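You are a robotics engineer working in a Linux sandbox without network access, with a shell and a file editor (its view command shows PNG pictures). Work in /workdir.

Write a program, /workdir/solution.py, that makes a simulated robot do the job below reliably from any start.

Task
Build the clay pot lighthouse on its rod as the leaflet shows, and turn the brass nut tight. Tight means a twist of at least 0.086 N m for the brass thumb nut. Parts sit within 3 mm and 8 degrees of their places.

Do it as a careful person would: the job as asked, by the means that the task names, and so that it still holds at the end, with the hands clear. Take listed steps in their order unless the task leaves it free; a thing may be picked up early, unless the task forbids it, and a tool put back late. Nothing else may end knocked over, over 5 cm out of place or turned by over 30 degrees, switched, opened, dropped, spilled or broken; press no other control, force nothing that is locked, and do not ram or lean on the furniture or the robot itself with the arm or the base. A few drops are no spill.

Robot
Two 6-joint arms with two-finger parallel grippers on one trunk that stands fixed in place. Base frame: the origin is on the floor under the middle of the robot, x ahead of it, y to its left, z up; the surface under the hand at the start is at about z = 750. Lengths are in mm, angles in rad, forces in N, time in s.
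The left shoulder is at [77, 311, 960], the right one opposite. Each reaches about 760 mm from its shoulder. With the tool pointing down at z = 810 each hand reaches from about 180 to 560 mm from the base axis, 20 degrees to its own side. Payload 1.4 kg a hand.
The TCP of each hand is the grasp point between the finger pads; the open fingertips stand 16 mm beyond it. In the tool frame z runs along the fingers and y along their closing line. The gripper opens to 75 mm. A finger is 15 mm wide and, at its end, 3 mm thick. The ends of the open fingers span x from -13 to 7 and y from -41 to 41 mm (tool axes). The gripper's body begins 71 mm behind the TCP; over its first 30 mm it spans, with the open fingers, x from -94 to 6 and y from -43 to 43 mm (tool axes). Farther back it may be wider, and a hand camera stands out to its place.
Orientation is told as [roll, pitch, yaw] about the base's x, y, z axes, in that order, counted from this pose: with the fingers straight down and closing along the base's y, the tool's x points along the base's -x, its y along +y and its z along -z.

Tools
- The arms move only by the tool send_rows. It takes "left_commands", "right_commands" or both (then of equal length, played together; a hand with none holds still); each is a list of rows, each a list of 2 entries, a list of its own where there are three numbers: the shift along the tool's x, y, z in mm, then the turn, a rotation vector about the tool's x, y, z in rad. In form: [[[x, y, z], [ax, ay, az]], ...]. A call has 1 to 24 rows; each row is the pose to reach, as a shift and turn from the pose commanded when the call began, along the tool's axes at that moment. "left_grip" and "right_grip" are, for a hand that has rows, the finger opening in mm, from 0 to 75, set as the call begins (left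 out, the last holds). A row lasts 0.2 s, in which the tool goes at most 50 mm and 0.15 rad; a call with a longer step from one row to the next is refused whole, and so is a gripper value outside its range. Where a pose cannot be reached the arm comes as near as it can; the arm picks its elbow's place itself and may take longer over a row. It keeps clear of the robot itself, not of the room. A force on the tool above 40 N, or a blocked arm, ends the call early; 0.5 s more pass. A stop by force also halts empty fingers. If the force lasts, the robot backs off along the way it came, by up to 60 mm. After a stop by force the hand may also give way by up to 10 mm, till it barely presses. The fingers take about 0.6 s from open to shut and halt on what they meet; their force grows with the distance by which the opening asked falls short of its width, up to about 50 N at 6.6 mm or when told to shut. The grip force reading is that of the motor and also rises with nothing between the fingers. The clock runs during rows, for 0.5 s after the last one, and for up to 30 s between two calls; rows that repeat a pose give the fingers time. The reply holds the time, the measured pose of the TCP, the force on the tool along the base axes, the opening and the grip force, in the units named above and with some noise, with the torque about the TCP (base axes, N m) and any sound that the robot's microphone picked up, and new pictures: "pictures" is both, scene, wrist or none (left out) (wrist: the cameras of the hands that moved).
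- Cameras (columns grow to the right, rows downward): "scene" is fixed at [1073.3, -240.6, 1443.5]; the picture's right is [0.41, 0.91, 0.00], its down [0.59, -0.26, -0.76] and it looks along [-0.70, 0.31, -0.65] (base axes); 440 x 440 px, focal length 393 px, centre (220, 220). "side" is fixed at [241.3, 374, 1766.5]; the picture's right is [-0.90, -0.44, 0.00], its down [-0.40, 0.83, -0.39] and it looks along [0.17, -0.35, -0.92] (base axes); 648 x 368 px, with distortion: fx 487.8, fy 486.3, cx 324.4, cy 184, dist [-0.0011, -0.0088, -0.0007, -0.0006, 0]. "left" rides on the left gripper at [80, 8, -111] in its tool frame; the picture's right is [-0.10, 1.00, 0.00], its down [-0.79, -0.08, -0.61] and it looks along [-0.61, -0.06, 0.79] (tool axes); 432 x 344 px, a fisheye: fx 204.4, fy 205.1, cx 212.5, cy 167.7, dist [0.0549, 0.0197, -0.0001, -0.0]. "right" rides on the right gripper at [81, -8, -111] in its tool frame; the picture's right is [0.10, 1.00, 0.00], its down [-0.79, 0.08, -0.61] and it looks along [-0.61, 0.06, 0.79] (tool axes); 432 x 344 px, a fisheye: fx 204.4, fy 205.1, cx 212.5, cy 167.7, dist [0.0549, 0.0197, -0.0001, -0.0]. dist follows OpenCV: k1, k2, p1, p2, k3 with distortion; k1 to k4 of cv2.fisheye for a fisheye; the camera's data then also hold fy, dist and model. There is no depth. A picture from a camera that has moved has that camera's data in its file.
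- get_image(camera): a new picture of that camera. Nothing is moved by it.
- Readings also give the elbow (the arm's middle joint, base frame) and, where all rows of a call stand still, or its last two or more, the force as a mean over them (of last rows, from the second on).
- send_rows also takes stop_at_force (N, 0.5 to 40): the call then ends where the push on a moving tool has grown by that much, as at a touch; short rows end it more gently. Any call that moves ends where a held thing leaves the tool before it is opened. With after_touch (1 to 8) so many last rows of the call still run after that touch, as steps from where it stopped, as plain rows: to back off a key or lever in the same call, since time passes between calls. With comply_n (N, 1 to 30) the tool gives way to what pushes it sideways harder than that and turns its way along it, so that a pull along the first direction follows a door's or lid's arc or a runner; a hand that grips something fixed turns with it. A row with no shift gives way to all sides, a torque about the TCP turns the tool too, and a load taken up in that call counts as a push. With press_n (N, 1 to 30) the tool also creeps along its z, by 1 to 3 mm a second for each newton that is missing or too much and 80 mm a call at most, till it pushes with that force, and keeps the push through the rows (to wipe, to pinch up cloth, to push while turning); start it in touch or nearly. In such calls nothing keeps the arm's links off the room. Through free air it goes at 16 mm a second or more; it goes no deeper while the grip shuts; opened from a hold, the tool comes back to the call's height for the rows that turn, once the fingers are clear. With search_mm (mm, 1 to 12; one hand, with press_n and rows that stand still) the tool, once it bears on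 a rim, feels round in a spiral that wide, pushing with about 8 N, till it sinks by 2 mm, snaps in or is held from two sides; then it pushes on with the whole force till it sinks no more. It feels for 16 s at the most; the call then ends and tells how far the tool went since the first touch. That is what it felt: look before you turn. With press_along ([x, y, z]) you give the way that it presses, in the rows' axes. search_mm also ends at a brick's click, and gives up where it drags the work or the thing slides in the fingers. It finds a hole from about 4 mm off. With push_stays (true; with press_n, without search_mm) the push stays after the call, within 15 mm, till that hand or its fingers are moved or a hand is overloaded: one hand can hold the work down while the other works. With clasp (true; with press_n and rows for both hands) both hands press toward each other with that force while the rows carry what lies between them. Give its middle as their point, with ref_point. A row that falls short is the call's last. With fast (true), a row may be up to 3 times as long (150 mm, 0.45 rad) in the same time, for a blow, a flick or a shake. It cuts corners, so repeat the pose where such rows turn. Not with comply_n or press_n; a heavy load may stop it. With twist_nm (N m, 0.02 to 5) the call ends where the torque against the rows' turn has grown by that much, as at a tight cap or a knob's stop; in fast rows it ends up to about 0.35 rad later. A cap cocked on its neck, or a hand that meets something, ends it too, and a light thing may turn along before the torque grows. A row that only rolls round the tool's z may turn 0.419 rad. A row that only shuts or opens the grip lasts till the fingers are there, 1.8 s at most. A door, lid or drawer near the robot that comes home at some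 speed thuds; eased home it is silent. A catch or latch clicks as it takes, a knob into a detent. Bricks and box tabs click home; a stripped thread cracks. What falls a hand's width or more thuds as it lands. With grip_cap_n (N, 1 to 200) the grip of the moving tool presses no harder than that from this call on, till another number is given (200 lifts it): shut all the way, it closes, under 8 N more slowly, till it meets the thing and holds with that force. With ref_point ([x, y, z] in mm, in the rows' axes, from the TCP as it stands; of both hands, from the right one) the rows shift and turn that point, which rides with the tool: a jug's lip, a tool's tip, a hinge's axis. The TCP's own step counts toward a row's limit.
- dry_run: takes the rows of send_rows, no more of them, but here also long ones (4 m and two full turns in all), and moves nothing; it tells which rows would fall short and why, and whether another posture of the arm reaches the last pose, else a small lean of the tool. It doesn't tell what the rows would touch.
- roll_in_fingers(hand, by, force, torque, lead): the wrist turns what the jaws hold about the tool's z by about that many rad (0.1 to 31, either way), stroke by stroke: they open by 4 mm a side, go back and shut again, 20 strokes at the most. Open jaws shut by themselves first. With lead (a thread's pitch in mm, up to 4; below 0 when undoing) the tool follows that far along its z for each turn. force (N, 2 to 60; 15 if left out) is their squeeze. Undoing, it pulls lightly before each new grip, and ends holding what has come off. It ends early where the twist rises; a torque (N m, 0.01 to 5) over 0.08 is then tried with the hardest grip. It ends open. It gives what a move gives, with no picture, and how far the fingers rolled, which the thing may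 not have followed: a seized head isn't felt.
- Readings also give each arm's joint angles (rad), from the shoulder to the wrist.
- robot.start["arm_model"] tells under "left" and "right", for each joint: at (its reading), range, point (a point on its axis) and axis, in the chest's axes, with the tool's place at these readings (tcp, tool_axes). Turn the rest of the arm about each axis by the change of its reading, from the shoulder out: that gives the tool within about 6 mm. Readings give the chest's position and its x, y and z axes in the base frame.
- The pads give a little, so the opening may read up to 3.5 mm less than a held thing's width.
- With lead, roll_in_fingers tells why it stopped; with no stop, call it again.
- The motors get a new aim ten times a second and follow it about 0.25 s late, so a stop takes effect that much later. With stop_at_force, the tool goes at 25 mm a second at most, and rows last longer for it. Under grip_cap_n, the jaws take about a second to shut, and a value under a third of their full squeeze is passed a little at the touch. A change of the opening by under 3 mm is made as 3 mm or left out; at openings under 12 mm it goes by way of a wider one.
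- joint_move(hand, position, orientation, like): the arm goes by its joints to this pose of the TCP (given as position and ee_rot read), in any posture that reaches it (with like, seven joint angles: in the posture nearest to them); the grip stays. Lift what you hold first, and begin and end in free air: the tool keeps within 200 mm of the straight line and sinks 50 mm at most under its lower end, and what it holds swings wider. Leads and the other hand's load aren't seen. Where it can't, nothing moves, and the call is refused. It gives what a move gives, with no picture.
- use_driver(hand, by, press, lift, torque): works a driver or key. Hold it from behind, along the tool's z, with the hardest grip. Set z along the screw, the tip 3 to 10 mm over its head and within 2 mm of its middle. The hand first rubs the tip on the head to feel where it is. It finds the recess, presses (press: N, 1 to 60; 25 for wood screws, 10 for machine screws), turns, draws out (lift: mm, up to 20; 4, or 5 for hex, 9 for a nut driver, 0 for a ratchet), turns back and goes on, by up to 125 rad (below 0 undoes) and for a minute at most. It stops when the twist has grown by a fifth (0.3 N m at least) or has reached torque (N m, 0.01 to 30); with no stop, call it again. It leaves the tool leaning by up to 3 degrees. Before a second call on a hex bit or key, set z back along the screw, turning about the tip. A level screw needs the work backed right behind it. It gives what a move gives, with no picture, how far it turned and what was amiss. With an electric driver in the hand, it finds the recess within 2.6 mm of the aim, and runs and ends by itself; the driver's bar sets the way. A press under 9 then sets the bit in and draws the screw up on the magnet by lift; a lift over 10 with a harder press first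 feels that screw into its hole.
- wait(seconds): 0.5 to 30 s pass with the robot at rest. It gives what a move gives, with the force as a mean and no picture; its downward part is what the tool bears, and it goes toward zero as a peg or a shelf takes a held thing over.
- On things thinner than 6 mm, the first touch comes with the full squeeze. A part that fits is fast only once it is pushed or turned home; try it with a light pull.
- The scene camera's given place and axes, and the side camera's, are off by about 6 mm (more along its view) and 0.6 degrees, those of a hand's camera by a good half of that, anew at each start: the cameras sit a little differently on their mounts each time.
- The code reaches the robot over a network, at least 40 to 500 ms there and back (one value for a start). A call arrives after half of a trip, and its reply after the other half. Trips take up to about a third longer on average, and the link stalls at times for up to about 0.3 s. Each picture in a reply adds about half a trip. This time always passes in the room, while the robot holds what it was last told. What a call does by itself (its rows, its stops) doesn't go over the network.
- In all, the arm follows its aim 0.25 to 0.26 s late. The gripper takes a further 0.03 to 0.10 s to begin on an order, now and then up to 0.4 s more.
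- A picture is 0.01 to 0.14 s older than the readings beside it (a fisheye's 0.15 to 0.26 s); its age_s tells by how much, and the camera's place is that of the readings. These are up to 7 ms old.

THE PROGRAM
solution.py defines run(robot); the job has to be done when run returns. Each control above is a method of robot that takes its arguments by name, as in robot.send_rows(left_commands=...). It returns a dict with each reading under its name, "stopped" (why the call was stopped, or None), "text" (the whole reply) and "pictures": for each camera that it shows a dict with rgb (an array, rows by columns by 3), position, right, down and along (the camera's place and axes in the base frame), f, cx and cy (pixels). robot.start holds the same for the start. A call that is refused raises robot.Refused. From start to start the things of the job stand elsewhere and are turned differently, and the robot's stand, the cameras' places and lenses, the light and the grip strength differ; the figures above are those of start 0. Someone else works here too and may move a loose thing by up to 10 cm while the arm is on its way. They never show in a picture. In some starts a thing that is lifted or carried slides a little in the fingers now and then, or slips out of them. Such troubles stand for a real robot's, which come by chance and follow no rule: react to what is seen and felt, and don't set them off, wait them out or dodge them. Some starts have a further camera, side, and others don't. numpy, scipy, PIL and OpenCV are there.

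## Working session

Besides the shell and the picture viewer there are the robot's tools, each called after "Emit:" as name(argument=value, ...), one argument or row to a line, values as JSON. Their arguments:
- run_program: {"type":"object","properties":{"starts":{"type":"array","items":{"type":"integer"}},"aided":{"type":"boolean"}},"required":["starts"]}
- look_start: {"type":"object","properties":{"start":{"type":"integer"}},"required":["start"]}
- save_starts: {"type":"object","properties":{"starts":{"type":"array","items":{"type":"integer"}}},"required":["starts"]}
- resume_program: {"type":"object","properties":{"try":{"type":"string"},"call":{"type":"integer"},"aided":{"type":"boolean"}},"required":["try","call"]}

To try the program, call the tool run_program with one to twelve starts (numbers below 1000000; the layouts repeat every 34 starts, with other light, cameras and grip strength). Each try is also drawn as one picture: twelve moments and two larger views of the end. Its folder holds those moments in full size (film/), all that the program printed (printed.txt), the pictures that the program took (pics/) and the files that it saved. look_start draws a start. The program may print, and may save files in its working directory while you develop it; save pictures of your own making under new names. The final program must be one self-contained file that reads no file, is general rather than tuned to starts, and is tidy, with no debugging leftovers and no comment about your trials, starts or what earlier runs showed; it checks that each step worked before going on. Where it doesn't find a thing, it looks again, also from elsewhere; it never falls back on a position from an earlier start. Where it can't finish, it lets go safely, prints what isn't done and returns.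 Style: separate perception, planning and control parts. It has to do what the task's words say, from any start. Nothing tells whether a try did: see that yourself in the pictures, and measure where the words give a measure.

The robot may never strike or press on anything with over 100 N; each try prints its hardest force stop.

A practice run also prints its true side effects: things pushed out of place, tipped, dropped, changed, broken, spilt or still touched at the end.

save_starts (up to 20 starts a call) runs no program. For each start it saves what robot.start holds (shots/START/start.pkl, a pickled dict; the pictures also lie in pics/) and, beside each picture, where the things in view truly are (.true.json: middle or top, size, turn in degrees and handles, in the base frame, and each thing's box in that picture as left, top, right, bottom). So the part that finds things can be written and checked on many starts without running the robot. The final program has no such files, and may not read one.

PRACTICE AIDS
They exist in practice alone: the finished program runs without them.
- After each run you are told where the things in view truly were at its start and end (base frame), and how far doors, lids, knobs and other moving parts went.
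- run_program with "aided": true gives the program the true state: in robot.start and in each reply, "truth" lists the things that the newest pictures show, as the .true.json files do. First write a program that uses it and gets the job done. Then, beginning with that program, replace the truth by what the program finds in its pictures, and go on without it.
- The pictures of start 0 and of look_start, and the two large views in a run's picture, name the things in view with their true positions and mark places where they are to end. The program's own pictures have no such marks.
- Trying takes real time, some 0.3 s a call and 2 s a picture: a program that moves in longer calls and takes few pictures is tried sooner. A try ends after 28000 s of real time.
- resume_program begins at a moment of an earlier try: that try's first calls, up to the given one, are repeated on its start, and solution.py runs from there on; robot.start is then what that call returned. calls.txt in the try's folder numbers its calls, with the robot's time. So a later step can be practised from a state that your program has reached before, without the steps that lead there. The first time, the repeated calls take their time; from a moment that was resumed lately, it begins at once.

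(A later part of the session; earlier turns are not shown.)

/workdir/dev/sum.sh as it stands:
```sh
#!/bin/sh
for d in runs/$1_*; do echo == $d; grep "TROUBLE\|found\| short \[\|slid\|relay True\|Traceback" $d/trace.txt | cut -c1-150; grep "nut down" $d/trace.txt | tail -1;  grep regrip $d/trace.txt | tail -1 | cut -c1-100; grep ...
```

Emit:
run_program(
  starts=[209,220,243,254,248,271,267,264],
)

```text
start 209: the program ran to its end; ended at 697 s after 542 calls; force stops 0; side effects: none; picture: runs/042_start209/film.png
truly, at the start (base frame, mm): lighthouse base middle [540.0, -93.0, 866.0], turned 90.0 degrees; large pot middle [383.0, 325.0, 789.0], turned -149.0 degrees; long spacer middle [228.0, -82.0, 770.0], turned 31.0 degrees; medium pot middle [481.0, -250.0, 784.0], turned -118.0 degrees; short spacer middle [562.0, -236.0, 775.0], turned 171.0 degrees; small pot middle [400.0, 112.0, 779.0], turned -153.0 degrees; railed gallery middle [402.0, -66.0, 767.0], turned -165.0 degrees; lantern middle [384.0, 189.0, 772.0], turned 40.0 degrees; lantern roof middle [565.0, 160.0, 768.0], turned 91.0 degrees; brass thumb nut middle [257.0, 10.0, 768.0], turned 21.0 degrees; statice sprig middle [541.0, 499.0, 793.0], turned 180.0 degrees; green project board middle [424.0, 49.0, 754.0], turned -91.0 degrees; seed head middle [556.0, 496.0, 794.0], turned 180.0 degrees; bunny tail middle [554.0, 523.0, 799.0], turned 180.0 degrees; straw flower middle [570.0, 504.0, 799.0], turned 180.0 degrees; cotton boll middle [548.0, 537.0, 791.0], turned 180.0 degrees
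truly, at the end (base frame, mm): lighthouse base middle [543.0, -91.0, 866.0], turned -51.0 degrees; large pot middle [544.0, -91.0, 805.0], turned 55.0 degrees; long spacer middle [543.0, -91.0, 855.0], turned -153.0 degrees; medium pot middle [544.0, -91.0, 855.0], turned 115.0 degrees; short spacer middle [544.0, -91.0, 896.0], turned 74.0 degrees; small pot middle [544.0, -91.0, 895.0], turned 66.0 degrees; railed gallery middle [544.0, -91.0, 923.0], turned 67.0 degrees; lantern middle [544.0, -91.0, 933.0], turned -109.0 degrees; lantern roof middle [544.0, -91.0, 955.0], turned -82.0 degrees; brass thumb nut middle [543.0, -91.0, 973.0], turned 147.0 degrees; statice sprig middle [541.0, 499.0, 793.0], turned 180.0 degrees; bunny tail middle [554.0, 523.0, 799.0], turned 180.0 degrees; grey marker cap middle [593.0, 564.0, 845.0], turned -116.0 degrees; mint marker cap middle [607.0, 548.0, 842.0], turned -126.0 degrees; dried flower pot middle [563.0, 512.0, 770.0], turned 180.0 degrees; lemon yellow marker cap middle [580.0, 593.0, 838.0], turned -175.0 degrees
The lighthouse is built and its nut is tight.

start 220: the program ran to its end; ended at 885 s after 528 calls; force stops 0; side effects: none; picture: runs/042_start220/film.png
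truly, at the start (base frame, mm): lighthouse base middle [542.0, 98.0, 866.0], turned 0.0 degrees; large pot middle [469.0, 218.0, 789.0], turned -77.0 degrees; long spacer middle [504.0, 490.0, 779.0], turned 12.0 degrees; medium pot middle [419.0, -184.0, 784.0], turned 62.0 degrees; short spacer middle [564.0, -197.0, 775.0], turned -96.0 degrees; small pot middle [374.0, 392.0, 779.0], turned 61.0 degrees; railed gallery middle [324.0, 64.0, 767.0], turned 128.0 degrees; lantern middle [357.0, 297.0, 772.0], turned 139.0 degrees; lantern roof middle [439.0, 75.0, 768.0], turned -102.0 degrees; brass thumb nut middle [276.0, 228.0, 759.0], turned 112.0 degrees; green project board middle [467.0, 141.0, 754.0], turned -90.0 degrees
truly, at the end (base frame, mm): lighthouse base middle [543.0, 99.0, 866.0], turned -113.0 degrees; large pot middle [542.0, 99.0, 805.0], turned -175.0 degrees; long spacer middle [543.0, 99.0, 855.0], turned -169.0 degrees; medium pot middle [543.0, 99.0, 855.0], turned -14.0 degrees; short spacer middle [543.0, 98.0, 895.0], turned -165.0 degrees; small pot middle [543.0, 99.0, 895.0], turned -130.0 degrees; railed gallery middle [543.0, 99.0, 922.0], turned 5.0 degrees; lantern middle [543.0, 99.0, 932.0], turned -46.0 degrees; lantern roof middle [543.0, 99.0, 954.0], turned 84.0 degrees; brass thumb nut middle [543.0, 99.0, 972.0], turned 83.0 degrees; green project board middle [467.0, 141.0, 754.0], turned -90.0 degrees; statice sprig middle [591.0, 599.0, 793.0], turned 180.0 degrees; seed head middle [606.0, 596.0, 794.0], turned 180.0 degrees; small cotton boll middle [587.0, 609.0, 788.0], turned 180.0 degrees; straw flower middle [620.0, 604.0, 799.0], turned -180.0 degrees; bunny tail middle [604.0, 623.0, 799.0], turned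 -180.0 degrees
The lighthouse is built and its nut is tight.

start 243: the program ran to its end; ended at 895 s after 586 calls; force stops 0; side effects: none; picture: runs/042_start243/film.png
truly, at the start (base frame, mm): lighthouse base middle [540.0, -93.0, 866.0], turned 90.0 degrees; large pot middle [383.0, 325.0, 789.0], turned -149.0 degrees; long spacer middle [228.0, -82.0, 770.0], turned 31.0 degrees; medium pot middle [481.0, -250.0, 784.0], turned -118.0 degrees; short spacer middle [562.0, -236.0, 775.0], turned 171.0 degrees; small pot middle [400.0, 112.0, 779.0], turned -153.0 degrees; railed gallery middle [402.0, -66.0, 767.0], turned -165.0 degrees; lantern middle [384.0, 189.0, 772.0], turned 40.0 degrees; lantern roof middle [565.0, 160.0, 768.0], turned 91.0 degrees; brass thumb nut middle [257.0, 10.0, 768.0], turned 21.0 degrees; statice sprig middle [541.0, 499.0, 793.0], turned 180.0 degrees; small cotton boll middle [537.0, 509.0, 788.0], turned 180.0 degrees; seed head middle [556.0, 496.0, 794.0], turned 180.0 degrees; bunny tail middle [554.0, 523.0, 799.0], turned 180.0 degrees; straw flower middle [570.0, 504.0, 799.0], turned 180.0 degrees; cotton boll middle [548.0, 537.0, 791.0], turned 180.0 degrees
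truly, at the end (base frame, mm): lighthouse base middle [556.0, -80.0, 866.0], turned 65.0 degrees; large pot middle [556.0, -79.0, 805.0], turned 164.0 degrees; medium pot middle [555.0, -80.0, 855.0], turned -140.0 degrees; small pot middle [555.0, -80.0, 895.0], turned 164.0 degrees; railed gallery middle [556.0, -80.0, 923.0], turned 165.0 degrees; lantern middle [556.0, -80.0, 933.0], turned -12.0 degrees; lantern roof middle [556.0, -80.0, 955.0], turned 125.0 degrees; brass thumb nut middle [556.0, -80.0, 973.0], turned -138.0 degrees; statice sprig middle [541.0, 499.0, 793.0], turned 180.0 degrees; seed head middle [556.0, 496.0, 794.0], turned 180.0 degrees; straw flower middle [570.0, 504.0, 799.0], turned 180.0 degrees; grey marker cap middle [593.0, 564.0, 845.0], turned -116.0 degrees; mint marker cap middle [607.0, 548.0, 842.0], turned -126.0 degrees; dried flower pot middle [563.0, 512.0, 770.0], turned 180.0 degrees; lemon yellow marker cap middle [580.0, 593.0, 838.0], turned -175.0 degrees; lilac marker cap middle [620.0, 574.0, 858.0], turned 160.0 degrees
The lighthouse is built and its nut is tight.

start 254: the program ran to its end; ended at 863 s after 501 calls; force stops 0; side effects: none; picture: runs/042_start254/film.png
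truly, at the start (base frame, mm): lighthouse base middle [542.0, 98.0, 866.0], turned 0.0 degrees; large pot middle [469.0, 218.0, 789.0], turned -77.0 degrees; long spacer middle [504.0, 490.0, 779.0], turned 12.0 degrees; medium pot middle [419.0, -184.0, 784.0], turned 62.0 degrees; short spacer middle [564.0, -197.0, 775.0], turned -96.0 degrees; small pot middle [375.0, 392.0, 779.0], turned 61.0 degrees; railed gallery middle [324.0, 64.0, 767.0], turned 128.0 degrees; lantern middle [357.0, 297.0, 772.0], turned 139.0 degrees; lantern roof middle [439.0, 75.0, 768.0], turned -102.0 degrees; brass thumb nut middle [276.0, 228.0, 759.0], turned 112.0 degrees; green project board middle [467.0, 141.0, 754.0], turned -90.0 degrees
truly, at the end (base frame, mm): lighthouse base middle [536.0, 99.0, 866.0], turned -72.0 degrees; large pot middle [536.0, 100.0, 805.0], turned -133.0 degrees; long spacer middle [536.0, 99.0, 855.0], turned -127.0 degrees; medium pot middle [536.0, 99.0, 855.0], turned 23.0 degrees; short spacer middle [536.0, 99.0, 896.0], turned -129.0 degrees; small pot middle [536.0, 100.0, 895.0], turned -96.0 degrees; railed gallery middle [536.0, 100.0, 923.0], turned 30.0 degrees; lantern middle [536.0, 100.0, 933.0], turned -15.0 degrees; lantern roof middle [536.0, 100.0, 955.0], turned 22.0 degrees; brass thumb nut middle [536.0, 99.0, 973.0], turned -125.0 degrees; green project board middle [467.0, 141.0, 754.0], turned -90.0 degrees; statice sprig middle [591.0, 599.0, 793.0], turned 180.0 degrees; seed head middle [607.0, 596.0, 794.0], turned 180.0 degrees; small cotton boll middle [587.0, 609.0, 788.0], turned 180.0 degrees; straw flower middle [621.0, 604.0, 799.0], turned 180.0 degrees; bunny tail middle [604.0, 623.0, 799.0], turned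 180.0 degrees
side camera left out
The lighthouse is built and its nut is tight.

start 248: the program ran to its end; ended at 735 s after 516 calls; force stops 0; side effects: none; picture: runs/042_start248/film.png
truly, at the start (base frame, mm): lighthouse base middle [493.0, -25.0, 866.0], turned -172.0 degrees; large pot middle [517.0, 330.0, 789.0], turned 49.0 degrees; long spacer middle [453.0, -160.0, 779.0], turned 93.0 degrees; medium pot middle [528.0, -318.0, 784.0], turned 60.0 degrees; short spacer middle [392.0, -86.0, 775.0], turned 116.0 degrees; small pot middle [350.0, 302.0, 779.0], turned -148.0 degrees; railed gallery middle [437.0, -327.0, 767.0], turned 16.0 degrees; lantern middle [438.0, 307.0, 772.0], turned 4.0 degrees; lantern roof middle [304.0, 69.0, 768.0], turned -68.0 degrees; brass thumb nut middle [371.0, -304.0, 768.0], turned -25.0 degrees; statice sprig middle [591.0, 449.0, 793.0], turned 180.0 degrees; small cotton boll middle [587.0, 459.0, 788.0], turned 180.0 degrees; bunny tail middle [604.0, 473.0, 799.0], turned 180.0 degrees; seed head middle [606.0, 446.0, 794.0], turned 180.0 degrees; cotton boll middle [598.0, 487.0, 791.0], turned 180.0 degrees; straw flower middle [620.0, 454.0, 799.0], turned 180.0 degrees
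truly, at the end (base frame, mm): lighthouse base middle [497.0, -14.0, 866.0], turned 57.0 degrees; large pot middle [497.0, -14.0, 805.0], turned -156.0 degrees; long spacer middle [497.0, -14.0, 855.0], turned -10.0 degrees; medium pot middle [497.0, -14.0, 855.0], turned -37.0 degrees; short spacer middle [497.0, -14.0, 895.0], turned -48.0 degrees; small pot middle [497.0, -13.0, 895.0], turned 77.0 degrees; railed gallery middle [497.0, -14.0, 923.0], turned -59.0 degrees; lantern middle [497.0, -14.0, 933.0], turned 163.0 degrees; lantern roof middle [497.0, -14.0, 955.0], turned 148.0 degrees; brass thumb nut middle [497.0, -14.0, 973.0], turned 159.0 degrees; statice sprig middle [591.0, 449.0, 793.0], turned 180.0 degrees; small cotton boll middle [587.0, 459.0, 788.0], turned 180.0 degrees; seed head middle [606.0, 446.0, 794.0], turned 180.0 degrees; bunny tail middle [604.0, 473.0, 799.0], turned 180.0 degrees; straw flower middle [620.0, 454.0, 799.0], turned 180.0 degrees; cotton boll middle [598.0, 487.0, 791.0], turned 180.0 degrees
The lighthouse is built and its nut is tight.

start 271: the program ran to its end; ended at 866 s after 534 calls; force stops 0; side effects: none; picture: runs/042_start271/film.png
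truly, at the start (base frame, mm): lighthouse base middle [496.0, 31.0, 866.0], turned -16.0 degrees; large pot middle [303.0, 50.0, 789.0], turned 94.0 degrees; long spacer middle [381.0, 292.0, 779.0], turned 134.0 degrees; medium pot middle [482.0, -377.0, 782.0], turned -56.0 degrees; short spacer middle [568.0, -145.0, 775.0], turned 171.0 degrees; small pot middle [304.0, 226.0, 779.0], turned -166.0 degrees; railed gallery middle [322.0, -304.0, 767.0], turned -15.0 degrees; lantern middle [382.0, 364.0, 763.0], turned 0.0 degrees; lantern roof middle [409.0, -132.0, 768.0], turned -18.0 degrees; brass thumb nut middle [296.0, -89.0, 768.0], turned -9.0 degrees; green project board middle [417.0, -16.0, 754.0], turned -90.0 degrees; statice sprig middle [541.0, 449.0, 793.0], turned 180.0 degrees
truly, at the end (base frame, mm): lighthouse base middle [500.0, 32.0, 866.0], turned -116.0 degrees; large pot middle [500.0, 32.0, 805.0], turned 1.0 degrees; long spacer middle [501.0, 32.0, 855.0], turned -22.0 degrees; medium pot middle [500.0, 32.0, 855.0], turned -48.0 degrees; short spacer middle [500.0, 32.0, 895.0], turned 115.0 degrees; small pot middle [500.0, 32.0, 895.0], turned 92.0 degrees; railed gallery middle [501.0, 32.0, 922.0], turned -27.0 degrees; lantern middle [500.0, 32.0, 932.0], turned 72.0 degrees; lantern roof middle [500.0, 32.0, 954.0], turned -141.0 degrees; brass thumb nut middle [500.0, 32.0, 972.0], turned 70.0 degrees; statice sprig middle [541.0, 449.0, 793.0], turned 180.0 degrees; small cotton boll middle [537.0, 459.0, 788.0], turned 180.0 degrees; seed head middle [556.0, 446.0, 794.0], turned 180.0 degrees; bunny tail middle [554.0, 473.0, 799.0], turned 180.0 degrees; straw flower middle [570.0, 454.0, 799.0], turned 180.0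 degrees; grey marker cap middle [593.0, 514.0, 845.0], turned -116.0 degrees
The lighthouse is built and its nut is tight.

start 267: the program ran to its end; ended at 1056 s after 520 calls; force stops 0; side effects: none; picture: runs/042_start267/film.png
truly, at the start (base frame, mm): lighthouse base middle [327.0, 207.0, 866.0], turned -177.0 degrees; large pot middle [481.0, 347.0, 789.0], turned -105.0 degrees; long spacer middle [209.0, -9.0, 779.0], turned -113.0 degrees; medium pot middle [491.0, -248.0, 784.0], turned 89.0 degrees; short spacer middle [248.0, -54.0, 775.0], turned -83.0 degrees; small pot middle [394.0, 431.0, 779.0], turned -93.0 degrees; railed gallery middle [262.0, -138.0, 767.0], turned -101.0 degrees; lantern middle [280.0, 100.0, 772.0], turned -77.0 degrees; lantern roof middle [522.0, 176.0, 768.0], turned -98.0 degrees; brass thumb nut middle [284.0, 18.0, 768.0], turned -78.0 degrees; green project board middle [365.0, 90.0, 754.0], turned -90.0 degrees; statice sprig middle [491.0, 549.0, 793.0], turned 180.0 degrees; seed head middle [506.0, 546.0, 794.0], turned 180.0 degrees; small cotton boll middle [487.0, 559.0, 788.0], turned 180.0 degrees; straw flower middle [520.0, 554.0, 799.0], turned 180.0 degrees; pot lighthouse leaflet middle [665.0, 50.0, 883.0], turned -90.0 degrees
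truly, at the end (base frame, mm): lighthouse base middle [295.0, 211.0, 866.0], turned 61.0 degrees; large pot middle [296.0, 211.0, 805.0], turned 58.0 degrees; long spacer middle [295.0, 211.0, 855.0], turned 65.0 degrees; medium pot middle [294.0, 211.0, 855.0], turned 19.0 degrees; short spacer middle [294.0, 211.0, 896.0], turned 151.0 degrees; small pot middle [295.0, 211.0, 895.0], turned 69.0 degrees; railed gallery middle [294.0, 211.0, 923.0], turned 127.0 degrees; lantern middle [295.0, 212.0, 933.0], turned 134.0 degrees; lantern roof middle [296.0, 212.0, 955.0], turned 26.0 degrees; brass thumb nut middle [295.0, 211.0, 973.0], turned 141.0 degrees; green project board middle [365.0, 90.0, 754.0], turned -90.0 degrees; statice sprig middle [491.0, 549.0, 793.0], turned 180.0 degrees; straw flower middle [520.0, 554.0, 799.0], turned 180.0 degrees; bunny tail middle [504.0, 573.0, 799.0], turned 180.0 degrees
side camera left out
Not done: there is no clear way for the left arm. Not on the rod: nothing. The nut is not tight.

start 264: the program ran to its end; ended at 782 s after 523 calls; force stops 0; side effects: none; picture: runs/042_start264/film.png
truly, at the start (base frame, mm): lighthouse base middle [473.0, 64.0, 866.0], turned -167.0 degrees; large pot middle [543.0, 283.0, 789.0], turned -96.0 degrees; long spacer middle [539.0, 351.0, 779.0], turned -51.0 degrees; medium pot middle [457.0, -260.0, 784.0], turned -53.0 degrees; short spacer middle [343.0, -144.0, 775.0], turned -119.0 degrees; small pot middle [346.0, 332.0, 779.0], turned -153.0 degrees; railed gallery middle [300.0, -14.0, 767.0], turned -100.0 degrees; lantern middle [292.0, 240.0, 772.0], turned 99.0 degrees; lantern roof middle [549.0, -68.0, 768.0], turned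 -91.0 degrees; brass thumb nut middle [354.0, 151.0, 768.0], turned -125.0 degrees; green project board middle [418.0, 9.0, 754.0], turned -90.0 degrees; statice sprig middle [541.0, 449.0, 793.0], turned 180.0 degrees; seed head middle [556.0, 446.0, 794.0], turned 180.0 degrees; small cotton boll middle [537.0, 459.0, 788.0], turned 180.0 degrees; straw flower middle [570.0, 454.0, 799.0], turned 180.0 degrees; bunny tail middle [554.0, 473.0, 799.0], turned 180.0 degrees
truly, at the end (base frame, mm): lighthouse base middle [475.0, 60.0, 866.0], turned -31.0 degrees; large pot middle [475.0, 60.0, 805.0], turned -52.0 degrees; long spacer middle [475.0, 60.0, 855.0], turned 32.0 degrees; medium pot middle [475.0, 60.0, 855.0], turned 134.0 degrees; short spacer middle [475.0, 61.0, 895.0], turned -7.0 degrees; small pot middle [475.0, 60.0, 895.0], turned -80.0 degrees; railed gallery middle [475.0, 60.0, 922.0], turned 18.0 degrees; lantern middle [475.0, 61.0, 932.0], turned -136.0 degrees; lantern roof middle [474.0, 60.0, 954.0], turned 1.0 degrees; brass thumb nut middle [475.0, 60.0, 972.0], turned -173.0 degrees; statice sprig middle [541.0, 449.0, 793.0], turned 180.0 degrees; small cotton boll middle [537.0, 459.0, 788.0], turned 180.0 degrees; seed head middle [556.0, 446.0, 794.0], turned 180.0 degrees; bunny tail middle [554.0, 473.0, 799.0], turned 180.0 degrees; straw flower middle [570.0, 454.0, 799.0], turned 180.0 degrees; grey marker cap middle [593.0, 514.0, 845.0], turned -116.0 degrees
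side camera left out
The lighthouse is built and its nut is tight.
```

```bash
cd /workdir; sh dev/sum.sh 042 | cut -c1-170 | uniq -c -f1 | head -90; grep -n "sweep" -A200 runs/042_start267/trace.txt | cut -c1-150 | head -70
```

```text
      1 == runs/042_start209
      1 350/368 nut down [ 0.5 -0.1 -1.3] first turn 44.0
      1 526/675 regrip [-0.2 -1.8 -2.7] nut [ -0.8   0.1 205.5] [True, True] base [537.4 -91.6]
      1 [0.21 0.17] 14.1 [0.35 0.33] 14.1 [0.3  0.28] 11.5 26
      1 == runs/042_start220
      1 357/507 nut down [ 0.9  1.7 -0.9] first turn 38.0
      1 518/865 regrip [ 0.6  0.9 -0.1] nut [ -0.   -0.4 205.5] [True, True] base [529.8  95.9]
      1 [0.01 0.04] 12.8 [0.25 0.43] 14.4 [0.41 0.5 ] 13.7 24
      1 == runs/042_start243
      1 77/118 TROUBLE the right arm stopped: stopped in row 4 (right hand): the held thing left the tool; the commanded pose is now the measured one
      1 84/122 found {'long spacer': [[0.0, 1.0, 0.0], [296.2, -83.3, 767.6]]}
      1 93/140 found {'long spacer': [[0.1, 1.0, -0.0], [296.4, -83.3, 768.2]]}
      1 313/414 TROUBLE the fingers did not close on the lantern roof as they should
      1 322/434 found {'lantern roof': [[-0.0, 0.0, 1.0], [553.0, 145.0, 759.2]]}
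      1 373/505 nut down [-0.3  0.2 -1.3] first turn 44.0
      1 573/874 regrip [-0.7 -0.6 -2.5] nut [ -1.2   0.4 205.6] [True, True] base [554.8 -86.1]
      1 [0.04 0.05] 12.9 [0.32 0.34] 17.4 [0.2  0.37] 12.3 31
      1 == runs/042_start248
      1 327/386 nut down [-0.1 -0.2 -1.1] first turn 38.0
      1 504/716 regrip [ 4.5  3.8 -2.4] nut [ -0.2  -1.2 205.8] [True, True] base [496.9 -19.9]
      1 [0.19 0.28] 12.3 [0.41 0.41] 14.4 [0.32 0.39] 13.2 25
      1 == runs/042_start254
      1 347/512 nut down [-0.4  0.  -0.4] first turn 25.0
      1 487/837 regrip [ 1.8 -1.1  0.2] nut [ -0.    0.1 205.7] [True, True] base [528.9 101. ]
      1 [0.15 0.17] 14.3 [0.35 0.24] 14.5 [0.24 0.25] 12.6 22
      1 == runs/042_start264
      1 142/187 TROUBLE the right arm stopped: stopped in row 4 (right hand): the held thing left the tool; the commanded pose is now the measured one
      1 148/191 found {'short spacer': [[0.0, 0.0, 1.0], [384.4, -118.0, 759.0]]}
      1 156/210 found {'short spacer': [[0.0, 0.0, 1.0], [384.0, -118.0, 759.0]]}
      1 358/443 nut down [-0.1 -0.4 -1.6] first turn 31.0
      1 510/760 regrip [-0.3 -1.5 -0.2] nut [  0.2  -0.7 205.4] [True, True] base [475.7  53.1]
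      1 [0.18 0.38] 12.8 [0.37 0.37] 13.5 [0.2  0.24] 12.0 22
      1 == runs/042_start267
      1 474/832 short ["left hand out of reach, approached as far as the arm can: row 1 (row 1: the arm would meet the robot's body; short by 1.0 mm and 0.07 
      1 477/835 short ["left hand out of reach, approached as far as the arm can: row 1 (row 1: the arm would meet the robot's body; short by 26.0 mm and 0.10
      1 477/835 TROUBLE the left arm fell short
     21 479/842 TROUBLE there is no clear way for the left arm
      1 336/510 nut down [-1.1  0.1 -0.8] first turn 75.0
      1 468/821 regrip [3.5 0.  0.7] nut [  0.   -0.1 205.7] [True, True] base [296.2 211.7]
      1 [ 0.07 -0.08] 15.3 [0.02 0.1 ] 15.2 18
      1 == runs/042_start271
      1 358/494 nut down [-0.5 -0.1 -1.2] first turn 44.0
      1 522/843 regrip [ 0.4 -0.4  1.5] nut [  1.2   0.5 205.2] [True, True] base [497.   32.8]
      1 [0.09 0.11] 13.1 [0.21 0.29] 11.6 [0.3  0.21] 12.0 25
136:341/518 sweep left [ 50. -80.]
137-348/530 regrip [0.9 2.6 0.2] nut [  0.   -0.4 211.5] [True, True] base [328.4 208.5]
138-354/545 regrip [-2.8  0.2  0.7] nut [  0.2  -0.3 211. ] [True, True] base [326.2 207.7]
139-362/564 regrip [-0.3  1.7 -1.7] nut [  0.4  -0.3 210.5] [True, True] base [325.9 207.5]
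140-368/579 regrip [-4.2  1.9 -0.1] nut [  0.3  -0.2 210.3] [True, True] base [321.8 208.5]
141-375/596 regrip [-3.   0.6  0.7] nut [  0.3  -0.1 210.2] [True, True] base [318.6 207.9]
142-382/612 regrip [-1.7  0.7 -0.3] nut [  0.2  -0.2 209.9] [True, True] base [316.  207.3]
143-390/630 regrip [-0.5  1.2  1. ] nut [  0.   -0.  209.6] [True, True] base [313.7 207.2]
144-397/646 regrip [-0.8 -0.6  0.6] nut [ -0.1  -0.1 209.2] [True, True] base [311.8 206.8]
145-402/661 regrip [-3.7  2.2  1.2] nut [ -0.1  -0.1 209. ] [True, True] base [307.5 208.7]
146-410/678 regrip [1.6 0.6 1.4] nut [ -0.   -0.1 208.6] [True, True] base [307.7 208.8]
147-417/695 regrip [-1.7 -0.1  1. ] nut [ -0.   -0.2 208.2] [True, True] base [305.7 208.4]
148-425/713 regrip [-1.9  0.8  0.1] nut [ -0.1  -0.2 207.9] [True, True] base [303.8 208.1]
149-432/730 regrip [-1.4  1.4 -0. ] nut [ -0.2  -0.1 207.7] [True, True] base [301.9 208.9]
150-439/746 regrip [-0.9 -0.8  0.6] nut [ -0.1  -0.1 207.3] [True, True] base [300.2 208.1]
151-446/763 regrip [0.3 0.5 1.8] nut [ -0.1  -0.  206.9] [True, True] base [299.8 207.8]
152-451/777 regrip [-2.1  3.6 -0. ] nut [ -0.1  -0.1 206.5] [True, True] base [297.2 210.8]
153-457/793 regrip [-1.   0.4 -0.9] nut [ -0.   -0.1 206. ] [True, True] base [294.9 211.1]
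154-465/816 free [[0.0, -0.01, 0.02, 0.04], [0.04, 0.0, 0.0, 0.04]]
155-468/821 regrip [3.5 0.  0.7] nut [  0.   -0.1 205.7] [True, True] base [296.2 211.7]
156-472/829 twist [ 0.07 -0.08] 15.3
157-473/831 twist [0.02 0.1 ] 15.2
158-474/832 short ["left hand out of reach, approached as far as the arm can: row 1 (row 1: the arm would meet the robot's body; short by 1.0 mm and 0
159-477/835 short ["left hand out of reach, approached as far as the arm can: row 1 (row 1: the arm would meet the robot's body; short by 26.0 mm and 
160-477/835 TROUBLE the left arm fell short
161:477/835 sweep left [ 46. -84.]
162-479/842 TROUBLE there is no clear way for the left arm
163:479/842 sweep left [ 46. -84.]
164-481/852 TROUBLE there is no clear way for the left arm
165:481/852 sweep left [ 46. -84.]
166-483/863 TROUBLE there is no clear way for the left arm
167:483/863 sweep left [ 46. -84.]
168-485/873 TROUBLE there is no clear way for the left arm
169:485/873 sweep left [ 46. -84.]
170-487/883 TROUBLE there is no clear way for the left arm
171:487/883 sweep left [ 46. -84.]
172-489/893 TROUBLE there is no clear way for the left arm
173:489/893 sweep left [ 46. -84.]
174-491/903 TROUBLE there is no clear way for the left arm
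175:491/903 sweep left [ 46. -84.]
176-493/914 TROUBLE there is no clear way for the left arm
177:493/914 sweep left [ 46. -84.]
178-495/924 TROUBLE there is no clear way for the left arm
179:495/924 sweep left [ 46. -84.]
180-497/935 TROUBLE there is no clear way for the left arm
181:497/935 sweep left [ 46. -84.]
182-499/945 TROUBLE there is no clear way for the left arm
183:499/945 sweep left [ 46. -84.]
184-501/956 TROUBLE there is no clear way for the left arm
185:501/956 sweep left [ 46. -84.]
186-503/966 TROUBLE there is no clear way for the left arm
187:503/966 sweep left [ 46. -84.]
188-505/976 TROUBLE there is no clear way for the left arm
189:505/976 sweep left [ 46. -84.]
190-507/987 TROUBLE there is no clear way for the left arm
191:507/987 sweep left [ 46. -84.]
192-509/997 TROUBLE there is no clear way for the left arm
193:509/997 sweep left [ 46. -84.]
194-511/1008 TROUBLE there is no clear way for the left arm
195:511/1008 sweep left [ 46. -84.]
196-513/1018 TROUBLE there is no clear way for the left arm
197:513/1018 sweep left [ 46. -84.]
198-515/1029 TROUBLE there is no clear way for the left arm
199:515/1029 sweep left [ 46. -84.]
200-517/1040 TROUBLE there is no clear way for the left arm
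201:517/1040 sweep left [ 46. -84.]
202-519/1050 TROUBLE there is no clear way for the left arm
203-520/1056 real 1825 cpu 117
```

```bash
cd /workdir && python3 dev/calls.py runs/042_start267 362 385 | cut -c1-220; sed -n 1,40p dev/lib.py | grep -n "def " ; grep -n "FRICTION_LAG\|STIFFNESS" src/1_geometry.py; sed -n 1,200p src/3_world.py | grep -n "def " 
```

```text
362 img left
363 send l 1   t565.8 [324.2, 207.6, 979.0] [ 0.04 -0.72  0.83] F [0.6, 0.5, 0.0] M 0.0 w 42.1 0.0  
364 send l 1 0 15 t568.3 [324.0, 208.3, 978.6] [ 0.04 -0.72  0.83] F [-0.6, 0.6, -0.6] M -0.01 w 22.2 16.5  
365 send l 20   t573.3 [324.3, 207.5, 980.5] [-0.03 -0.76 -1.39] F [0.5, -0.5, 0.1] M -0.01 w 22.2 16.2  
366 send l 23 42  t579.0 [324.2, 207.3, 980.1] [ 0.03 -0.72  0.83] F [0.6, -0.5, 0.6] M -0.02 w 42.1 0.0  
367 img right
368 img left
369 send l 1   t581.3 [321.2, 207.8, 977.0] [ 0.04 -0.72  0.82] F [1.2, -0.5, 0.3] M -0.06 w 42.1 0.1  
370 send l 1   t582.4 [320.3, 208.4, 977.9] [ 0.04 -0.72  0.82] F [0.0, 0.6, 0.4] M 0.02 w 42.1 0.1  
371 send l 1 0 15 t584.9 [319.7, 208.8, 979.0] [ 0.04 -0.72  0.83] F [-0.5, 1.1, -0.6] M 0.01 w 22.3 14.1  
372 send l 20   t589.8 [321.5, 207.1, 981.0] [-0.04 -0.76 -1.4 ] F [-2.4, -1.0, -0.1] M 0.02 w 22.2 13.8  
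373 send l 23 42  t595.5 [319.9, 208.2, 979.1] [ 0.04 -0.72  0.83] F [-0.3, -0.2, 0.5] M -0.01 w 42.1 0.0  
374 img right
375 img left
376 send l 1   t597.8 [318.6, 208.4, 977.9] [ 0.04 -0.72  0.83] F [0.1, -0.5, 1.4] M 0.0 w 42.1 0.2  
377 send l 1   t598.9 [317.2, 207.8, 978.1] [ 0.04 -0.72  0.83] F [0.9, 0.3, 0.5] M 0.0 w 42.1 0.0  
378 send l 1 0 15 t601.3 [316.4, 208.4, 978.7] [ 0.04 -0.72  0.83] F [-0.3, 0.0, 0.1] M -0.01 w 22.2 15.2  
379 send l 20   t606.4 [319.0, 207.9, 980.4] [-0.03 -0.76 -1.4 ] F [-1.8, -0.2, -0.2] M 0.02 w 22.1 14.7  
380 send l 23 42  t612.2 [316.0, 207.5, 979.7] [ 0.04 -0.72  0.83] F [0.5, 0.2, -0.1] M 0.0 w 42.1 0.1  
381 img right
382 img left
383 send l 1   t614.5 [315.8, 208.1, 979.3] [ 0.04 -0.72  0.84] F [0.2, -1.0, 1.0] M 0.03 w 42.1 0.0  
384 send l 1   t615.6 [315.1, 207.1, 978.8] [ 0.04 -0.72  0.83] F [0.6, 0.2, 0.1] M -0.02 w 42.1 0.1  
385 send l 1   t616.6 [314.4, 207.4, 977.8] [ 0.04 -0.72  0.83] F [0.4, 0.1, 1.5] M 0.02 w 42.1 0.0  
8:def draw(per,v,names=None,z=1):
17:def survey_log(d):
29:def truth_pose(t,sh): return shift(*t['centre'][:2],t['foot_top_z'][0])
30:def report(w,T,names=None):
40:def load_log(d):
123:STIFFNESS = np.array([80, 80, 80, 11, 11, 11.0])                  # N m per rad
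124:FRICTION_LAG = np.array([0.1, 0.4, 0.25, 0.4, 0.25, 0.15]) * DEG  # a joint trails its aim by this
7:def spread(shifts, turns):
27:    def __init__(self, start):
43:    def _restart(self, name, deviations, mean=0.0):
52:    def put(self, name, pose, deviations, parent=None, shape=None):
60:    def forget(self, name):
63:    def parts_on(self, parent):
67:    def due(self):
71:    def middle(self, part):
74:    def loosen(self, name, deviations):
78:    def set_reading(self, hand, reading):
87:    def joints(self, hand):
90:    def _arm_errors(self, hand, joints):
95:    def links(self, hand, joints):
100:    def solve(self, hand, tool):
107:    def pose(self, name):
113:    def locate(self, name):
130:    def between(self, name, reference):
135:    def doubt(self, name, reference):
140:    def update(self, name, camera, first_guess, measure, windows):
```

```bash
cd /workdir && cat src/3_world.py; cat dev/lib.py
```

```text
# =============================================================================
# Perception
# =============================================================================

def spread(shifts, turns):
    """Standard deviations of a pose, from mm and degrees."""
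    return np.r_[np.broadcast_to(shifts, 3), np.broadcast_to(turns, 3) * DEG]


ARM_MEAN = np.r_[np.zeros(12), np.array([0, 0.05, 0.1, 0.65, 1.7, 0]) * DEG]
ARM_SPREAD = np.r_[spread(9, 1.1), np.array([0.6, 0.6, 0.7, 3, 3, 3, 0, 0.04, 0.07, 0.35, 0.8, 0]) * DEG]
WOBBLE_SPREAD, WOBBLE_RANGE = spread(0.8, 0.2), 150.0
MOUNT_SPREAD, FIXED_CAMERA_SPREAD = spread(2.6, 0.3), spread(7, 0.6)
RESTING_SPREAD = spread((1, 1, 0.3), (0.1, 0.1, 0))


class World:
    """The poses of all things and the errors of the robot, as one Kalman filter.

    An arm's error is a nudge of its shoulder, an offset and a sag for each joint,
    and a wobble of the tool that is drawn anew as the arm travels. Cameras and
    bodies are nudges of an anchor pose, which is fixed in the room or to a parent.
    """

    def __init__(self, start):
        self.slots, self.state, self.cov = {}, np.zeros(0), np.zeros((0, 0))
        self.anchor, self.parent, self.shape = {}, {}, {}
        self.reading = {hand: read_pose(start, hand) for hand in HANDS}
        self.opening = dict.fromkeys(HANDS, FULL_OPENING)
        for hand in HANDS:
            self._restart(hand + " arm", ARM_SPREAD, ARM_MEAN)
            self._restart(hand + " wobble", WOBBLE_SPREAD)
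            self.put(hand + " fingers", self.pose(hand), np.zeros(6), hand, OPEN_FINGERS)
        for camera, picture in start["pictures"].items():
            if camera in HANDS:
                mount = inverse(self.reading[camera]) @ picture_pose(picture)
                self.put(camera + " camera", self.pose(camera) @ mount, MOUNT_SPREAD, camera)
            else:
                self.put(camera + " camera", picture_pose(picture), FIXED_CAMERA_SPREAD)

    def _restart(self, name, deviations, mean=0.0):
        if name not in self.slots:
            self.slots[name] = slice(len(self.state), len(self.state) + len(deviations))
            self.state, self.cov = (np.pad(a, (0, len(deviations))) for a in (self.state, self.cov))
        slot = self.slots[name]
        self.state[slot] = mean
        self.cov[slot, :] = self.cov[:, slot] = 0
        self.cov[slot, slot] = np.diag(np.square(deviations))

    def put(self, name, pose, deviations, parent=None, shape=None):
        """Start a thing afresh at this pose; the deviations lie along its parent's axes."""
        self.anchor[name] = pose if parent is None else inverse(self.pose(parent)) @ pose
        self.parent[name] = parent
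        self._restart(name, deviations)
        if shape is not None:
            self.shape[name] = shape

    def forget(self, name):
        self.shape.pop(name, None)

    def parts_on(self, parent):
        """The parts that are known to be in a hand, on the base or, with None, loose."""
        return [part for part in PARTS if part.name in self.shape and self.parent[part.name] == parent]

    def due(self):
        """The next part to go on the rod, if any."""
        return next((part for part in PARTS if part not in self.parts_on(BASE)), None)

    def middle(self, part):
        return place(self.pose(part.name), part.shape.middle)[0]

    def loosen(self, name, deviations):
        slot = self.slots[name]
        self.cov[slot, slot] += np.diag(np.square(deviations))

    def set_reading(self, hand, reading):
        kept = np.exp(-max(travel(difference(reading, self.reading[hand])) - 0.6, 0) / WOBBLE_RANGE)
        slot = self.slots[hand + " wobble"]
        self.state[slot] *= kept
        self.cov[slot, :] *= kept
        self.cov[:, slot] *= kept
        self.loosen(hand + " wobble", np.sqrt(1 - kept ** 2) * WOBBLE_SPREAD)
        self.reading[hand] = reading

    def joints(self, hand):
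        return joints_for(SHOULDER[hand], self.reading[hand])

    def _arm_errors(self, hand, joints):
        errors = self.state[self.slots[hand + " arm"]]
        torques = gravity_torques(link_frames(SHOULDER[hand], joints))
        return nudged(SHOULDER[hand], errors[:6]), errors[6:12] + errors[12:] * torques, torques

    def links(self, hand, joints):
        """Where the links truly are when the joints read so."""
        shoulder, offsets, _ = self._arm_errors(hand, joints)
        return link_frames(shoulder, joints + offsets)

    def solve(self, hand, tool):
        """The joint readings at which the tool truly has these poses."""
        shoulder = self._arm_errors(hand, np.zeros(6))[0]
        true = joints_for(shoulder, tool)
        joints = true - self._arm_errors(hand, true)[1]
        return true - self._arm_errors(hand, joints)[1]

    def pose(self, name):
        if name in HANDS:
            return nudged(self.links(name, self.joints(name))[-1], self.state[self.slots[name + " wobble"]])
        pose = nudged(self.anchor[name], self.state[self.slots[name]])
        return pose if self.parent[name] is None else self.pose(self.parent[name]) @ pose

    def locate(self, name):
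        """A thing's pose, and the nudge that a change of the state gives it."""
        gain = np.zeros((6, len(self.state)))
        if name in HANDS:
            joints = self.joints(name)
            shoulder, offsets, torques = self._arm_errors(name, joints)
            frames = link_frames(shoulder, joints + offsets)
            by_joint = jacobian(frames)
            gain[:, self.slots[name + " arm"]] = np.c_[carried(shoulder, frames[-1]), by_joint, by_joint * torques]
            gain[:, self.slots[name + " wobble"]] = np.eye(6)
            return nudged(frames[-1], self.state[self.slots[name + " wobble"]]), gain
        parent, parent_gain = (np.eye(4), gain) if self.parent[name] is None else self.locate(self.parent[name])
        pose = parent @ nudged(self.anchor[name], self.state[self.slots[name]])
        gain = carried(parent, pose) @ parent_gain
        gain[:, self.slots[name]] = np.kron(np.eye(2), parent[:3, :3])
        return pose, gain

    def between(self, name, reference):
        """Both poses, and the nudge of the first against the second for a change of the state."""
        (pose, gain), (base, base_gain) = self.locate(name), self.locate(reference)
        return pose, base, gain - carried(base, pose) @ base_gain

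    def doubt(self, name, reference):
        """The covariance of one thing's pose against another's."""
        gain = self.between(name, reference)[2]
        return gain @ self.cov @ gain.T

    def update(self, name, camera, first_guess, measure, windows):
        """Fit a body to a picture; measure(body, camera, window) gives information and pull."""
        prior = self.state.copy()
        pose, eye, gain = self.between(name, camera)
        # No picture tells a pose better than this, least of all its distance.
        floor = np.diag(np.square(np.repeat([0.2, 0.25 / self.shape[name].extent], 3)))
        if isinstance(self.shape[name], Solid):
            sight = 0.012 * (pose - eye)[:3, 3]
            floor[:3, :3] += np.outer(sight, sight)
        cross = self.cov @ gain.T
        self.state = prior + cross @ np.linalg.solve(gain @ cross + 1e-6 * floor, first_guess)
        for window in windows:
            pose, eye, gain = self.between(name, camera)
            information, pull, fit = measure(pose, eye, window)
            cross = self.cov @ gain.T
            blend = np.linalg.inv(np.eye(6) + information @ (gain @ cross + floor))
            self.state = prior + cross @ blend @ (pull + information @ gain @ (self.state - prior))
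        cov = self.cov - cross @ blend @ information @ cross.T
        fitted, self.state = self.state, prior
        moved = gain @ (fitted - prior)
        surprise = moved @ np.linalg.solve(gain @ cross + floor, moved)
        return fit * (surprise < 45), fitted, (cov + cov.T) / 2
import sys,glob,pickle,time,os; os.environ['OMP_NUM_THREADS']='1'; os.environ['OPENBLAS_NUM_THREADS']='1'
sys.path.insert(0,'/workdir'); sys.path.insert(0,'/workdir/dev')
src=''.join(open(f).read() for f in sorted(glob.glob('/workdir/src/*.py'))); open('/tmp/sol_%d.py'%os.getpid(),'w').write(src)
exec(compile(src,'/tmp/sol_%d.py'%os.getpid(),'exec'))
from lib0 import load
from mont import montage
np.set_printoptions(precision=2,suppress=True,linewidth=200)
def draw(per,v,names=None,z=1):
    im=cv2.resize(v.picture['rgb'],None,fx=z,fy=z,interpolation=cv2.INTER_CUBIC); w=per.world
    for n,sh in w.shape.items():
        if 'fingers' in n or names and n not in names: continue
        p=w.pose(n); o=v.outline(sh,p,per.blockers(n))
        if len(o[0]):
            for u in v.project(place(p,o[0])):
                u=((u+.5)*z).astype(int); im[u[1],u[0]]=(255,0,255)
    return im
def survey_log(d):
    L=pickle.load(open(d+'/log.pkl','rb')); st=L[0][2]; per=Perception(st); w=per.world; T={}
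    for l in L:
        for t in l[2].get('truth',[]): T[t['name']]=t
    V=[per.view(c,p) for c,p in st['pictures'].items()]; V.sort(key=lambda v:v.hand is not None)
    per.find_board([v for v in V if not v.hand])
    ff=[per.fit_fingers(h,[l[2]['pictures'][h] for l in L if h in l[2].get('pictures',{})]) for h in HANDS]
    for l in L[1:]:
        if 'left_position' in l[2]:
            for h in HANDS: w.set_reading(h,read_pose(l[2],h))
        V+=[per.view(c,p) for c,p in l[2].get('pictures',{}).items()]
    return per,V,T,ff
def truth_pose(t,sh): return shift(*t['centre'][:2],t['foot_top_z'][0])
def report(w,T,names=None):
    t=T['green project board']; b=w.pose('board'); Bt=shift(*t['centre'][:2],759)@turn(Z,(t['yaw']+90)*DEG); out=[]
    if 'lighthouse base' in T and BASE in w.shape: pass
    for n in names or COLOURS:
        t=T.get('lighthouse base' if n==BASE else n)
        if n not in w.shape: out.append(n+' MISSING'); continue
        if not t: continue
        p=Bt@inverse(b)@w.pose(n); e=place(p,w.shape[n].middle)[0]-t['centre']; tl=np.degrees(np.arccos(np.clip(p[2,2],-1,1)))
        if length(e)>3 or abs(tl-t['tilt'])>3 or t['tilt']: out.append(f"{n} e{e.round()} tilt {tl:.0f}/{t['tilt']}")
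    return out
def load_log(d):
    L=pickle.load(open(d+'/log.pkl','rb'))
    for _,_,r in L:
        for p in r.get('pictures',{}).values():
            if p['rgb'].ndim<3: p['rgb']=cv2.imdecode(p['rgb'],cv2.IMREAD_COLOR)
    return L
def snaps(d,keep=lambda call,seen,s:True):
    """yield (call, seen, perception, view) as the run had them"""
    L=load_log(d); per=Perception(L[0][2]); w=per.world; last={}
    for call,seen,s in pickle.load(open(d+'/snaps.pkl','rb')):
        if call: last[call]=(seen,s)
    for call,(seen,s) in sorted(last.items()):
        if not keep(call,seen,s): continue
        w.slots,w.state,w.anchor,w.parent,w.reading,w.opening=[s[k] for k in('slots','state','anchor','parent','reading','opening')]
        w.cov=np.zeros((len(w.state),)*2); per.board_colours={k:v for k,v in s['tones'].items() if 'camera' in k}
        w.shape={n:(STAND if n==BASE else BOARD if n=='board' else SHAPES.get(n,OPEN_FINGERS)) for n in s['names']}
        (cam,pic),=L[call][2]['pictures'].items()
        yield call,seen,per,per.view(cam,pic)
def crops(per,views,name,c=None,R=None,n=8,px=160):
    w=per.world; c=place(w.pose(name),SHAPES[name].middle)[0] if c is None else np.array(c,float); ims=[]; R=R or 2.2*SHAPES[name].extent
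    for v in sorted(views,key=lambda v:v.pixel_size(SHAPES[name],shift(*c))):
        per.revisit(v)
        if not v.shows(c[None])[0]: continue
        u=v.project(c[None])[0]; k=px/2/(R/v.pixel_size(SHAPES[name],shift(*c)))
        im=cv2.warpAffine(v.picture['rgb'],np.float32([[k,0,px/2-k*u[0]],[0,k,px/2-k*u[1]]]),(px,px),flags=cv2.INTER_CUBIC)
        if name in w.shape:
            p=w.pose(name); sh=w.shape[name]; pts=sh.outline(place(inverse(p),v.pose[:3,3])[0],R/25)[0]
            for q in ((v.project(place(p,pts))-u)*k+px/2).astype(int):
                if 0<=min(q) and max(q)<px: im[q[1],q[0]]=(255,0,255)
        ims.append(im)
    return np.hstack((ims+[np.zeros((px,px,3),np.uint8)]*n)[:n])
```

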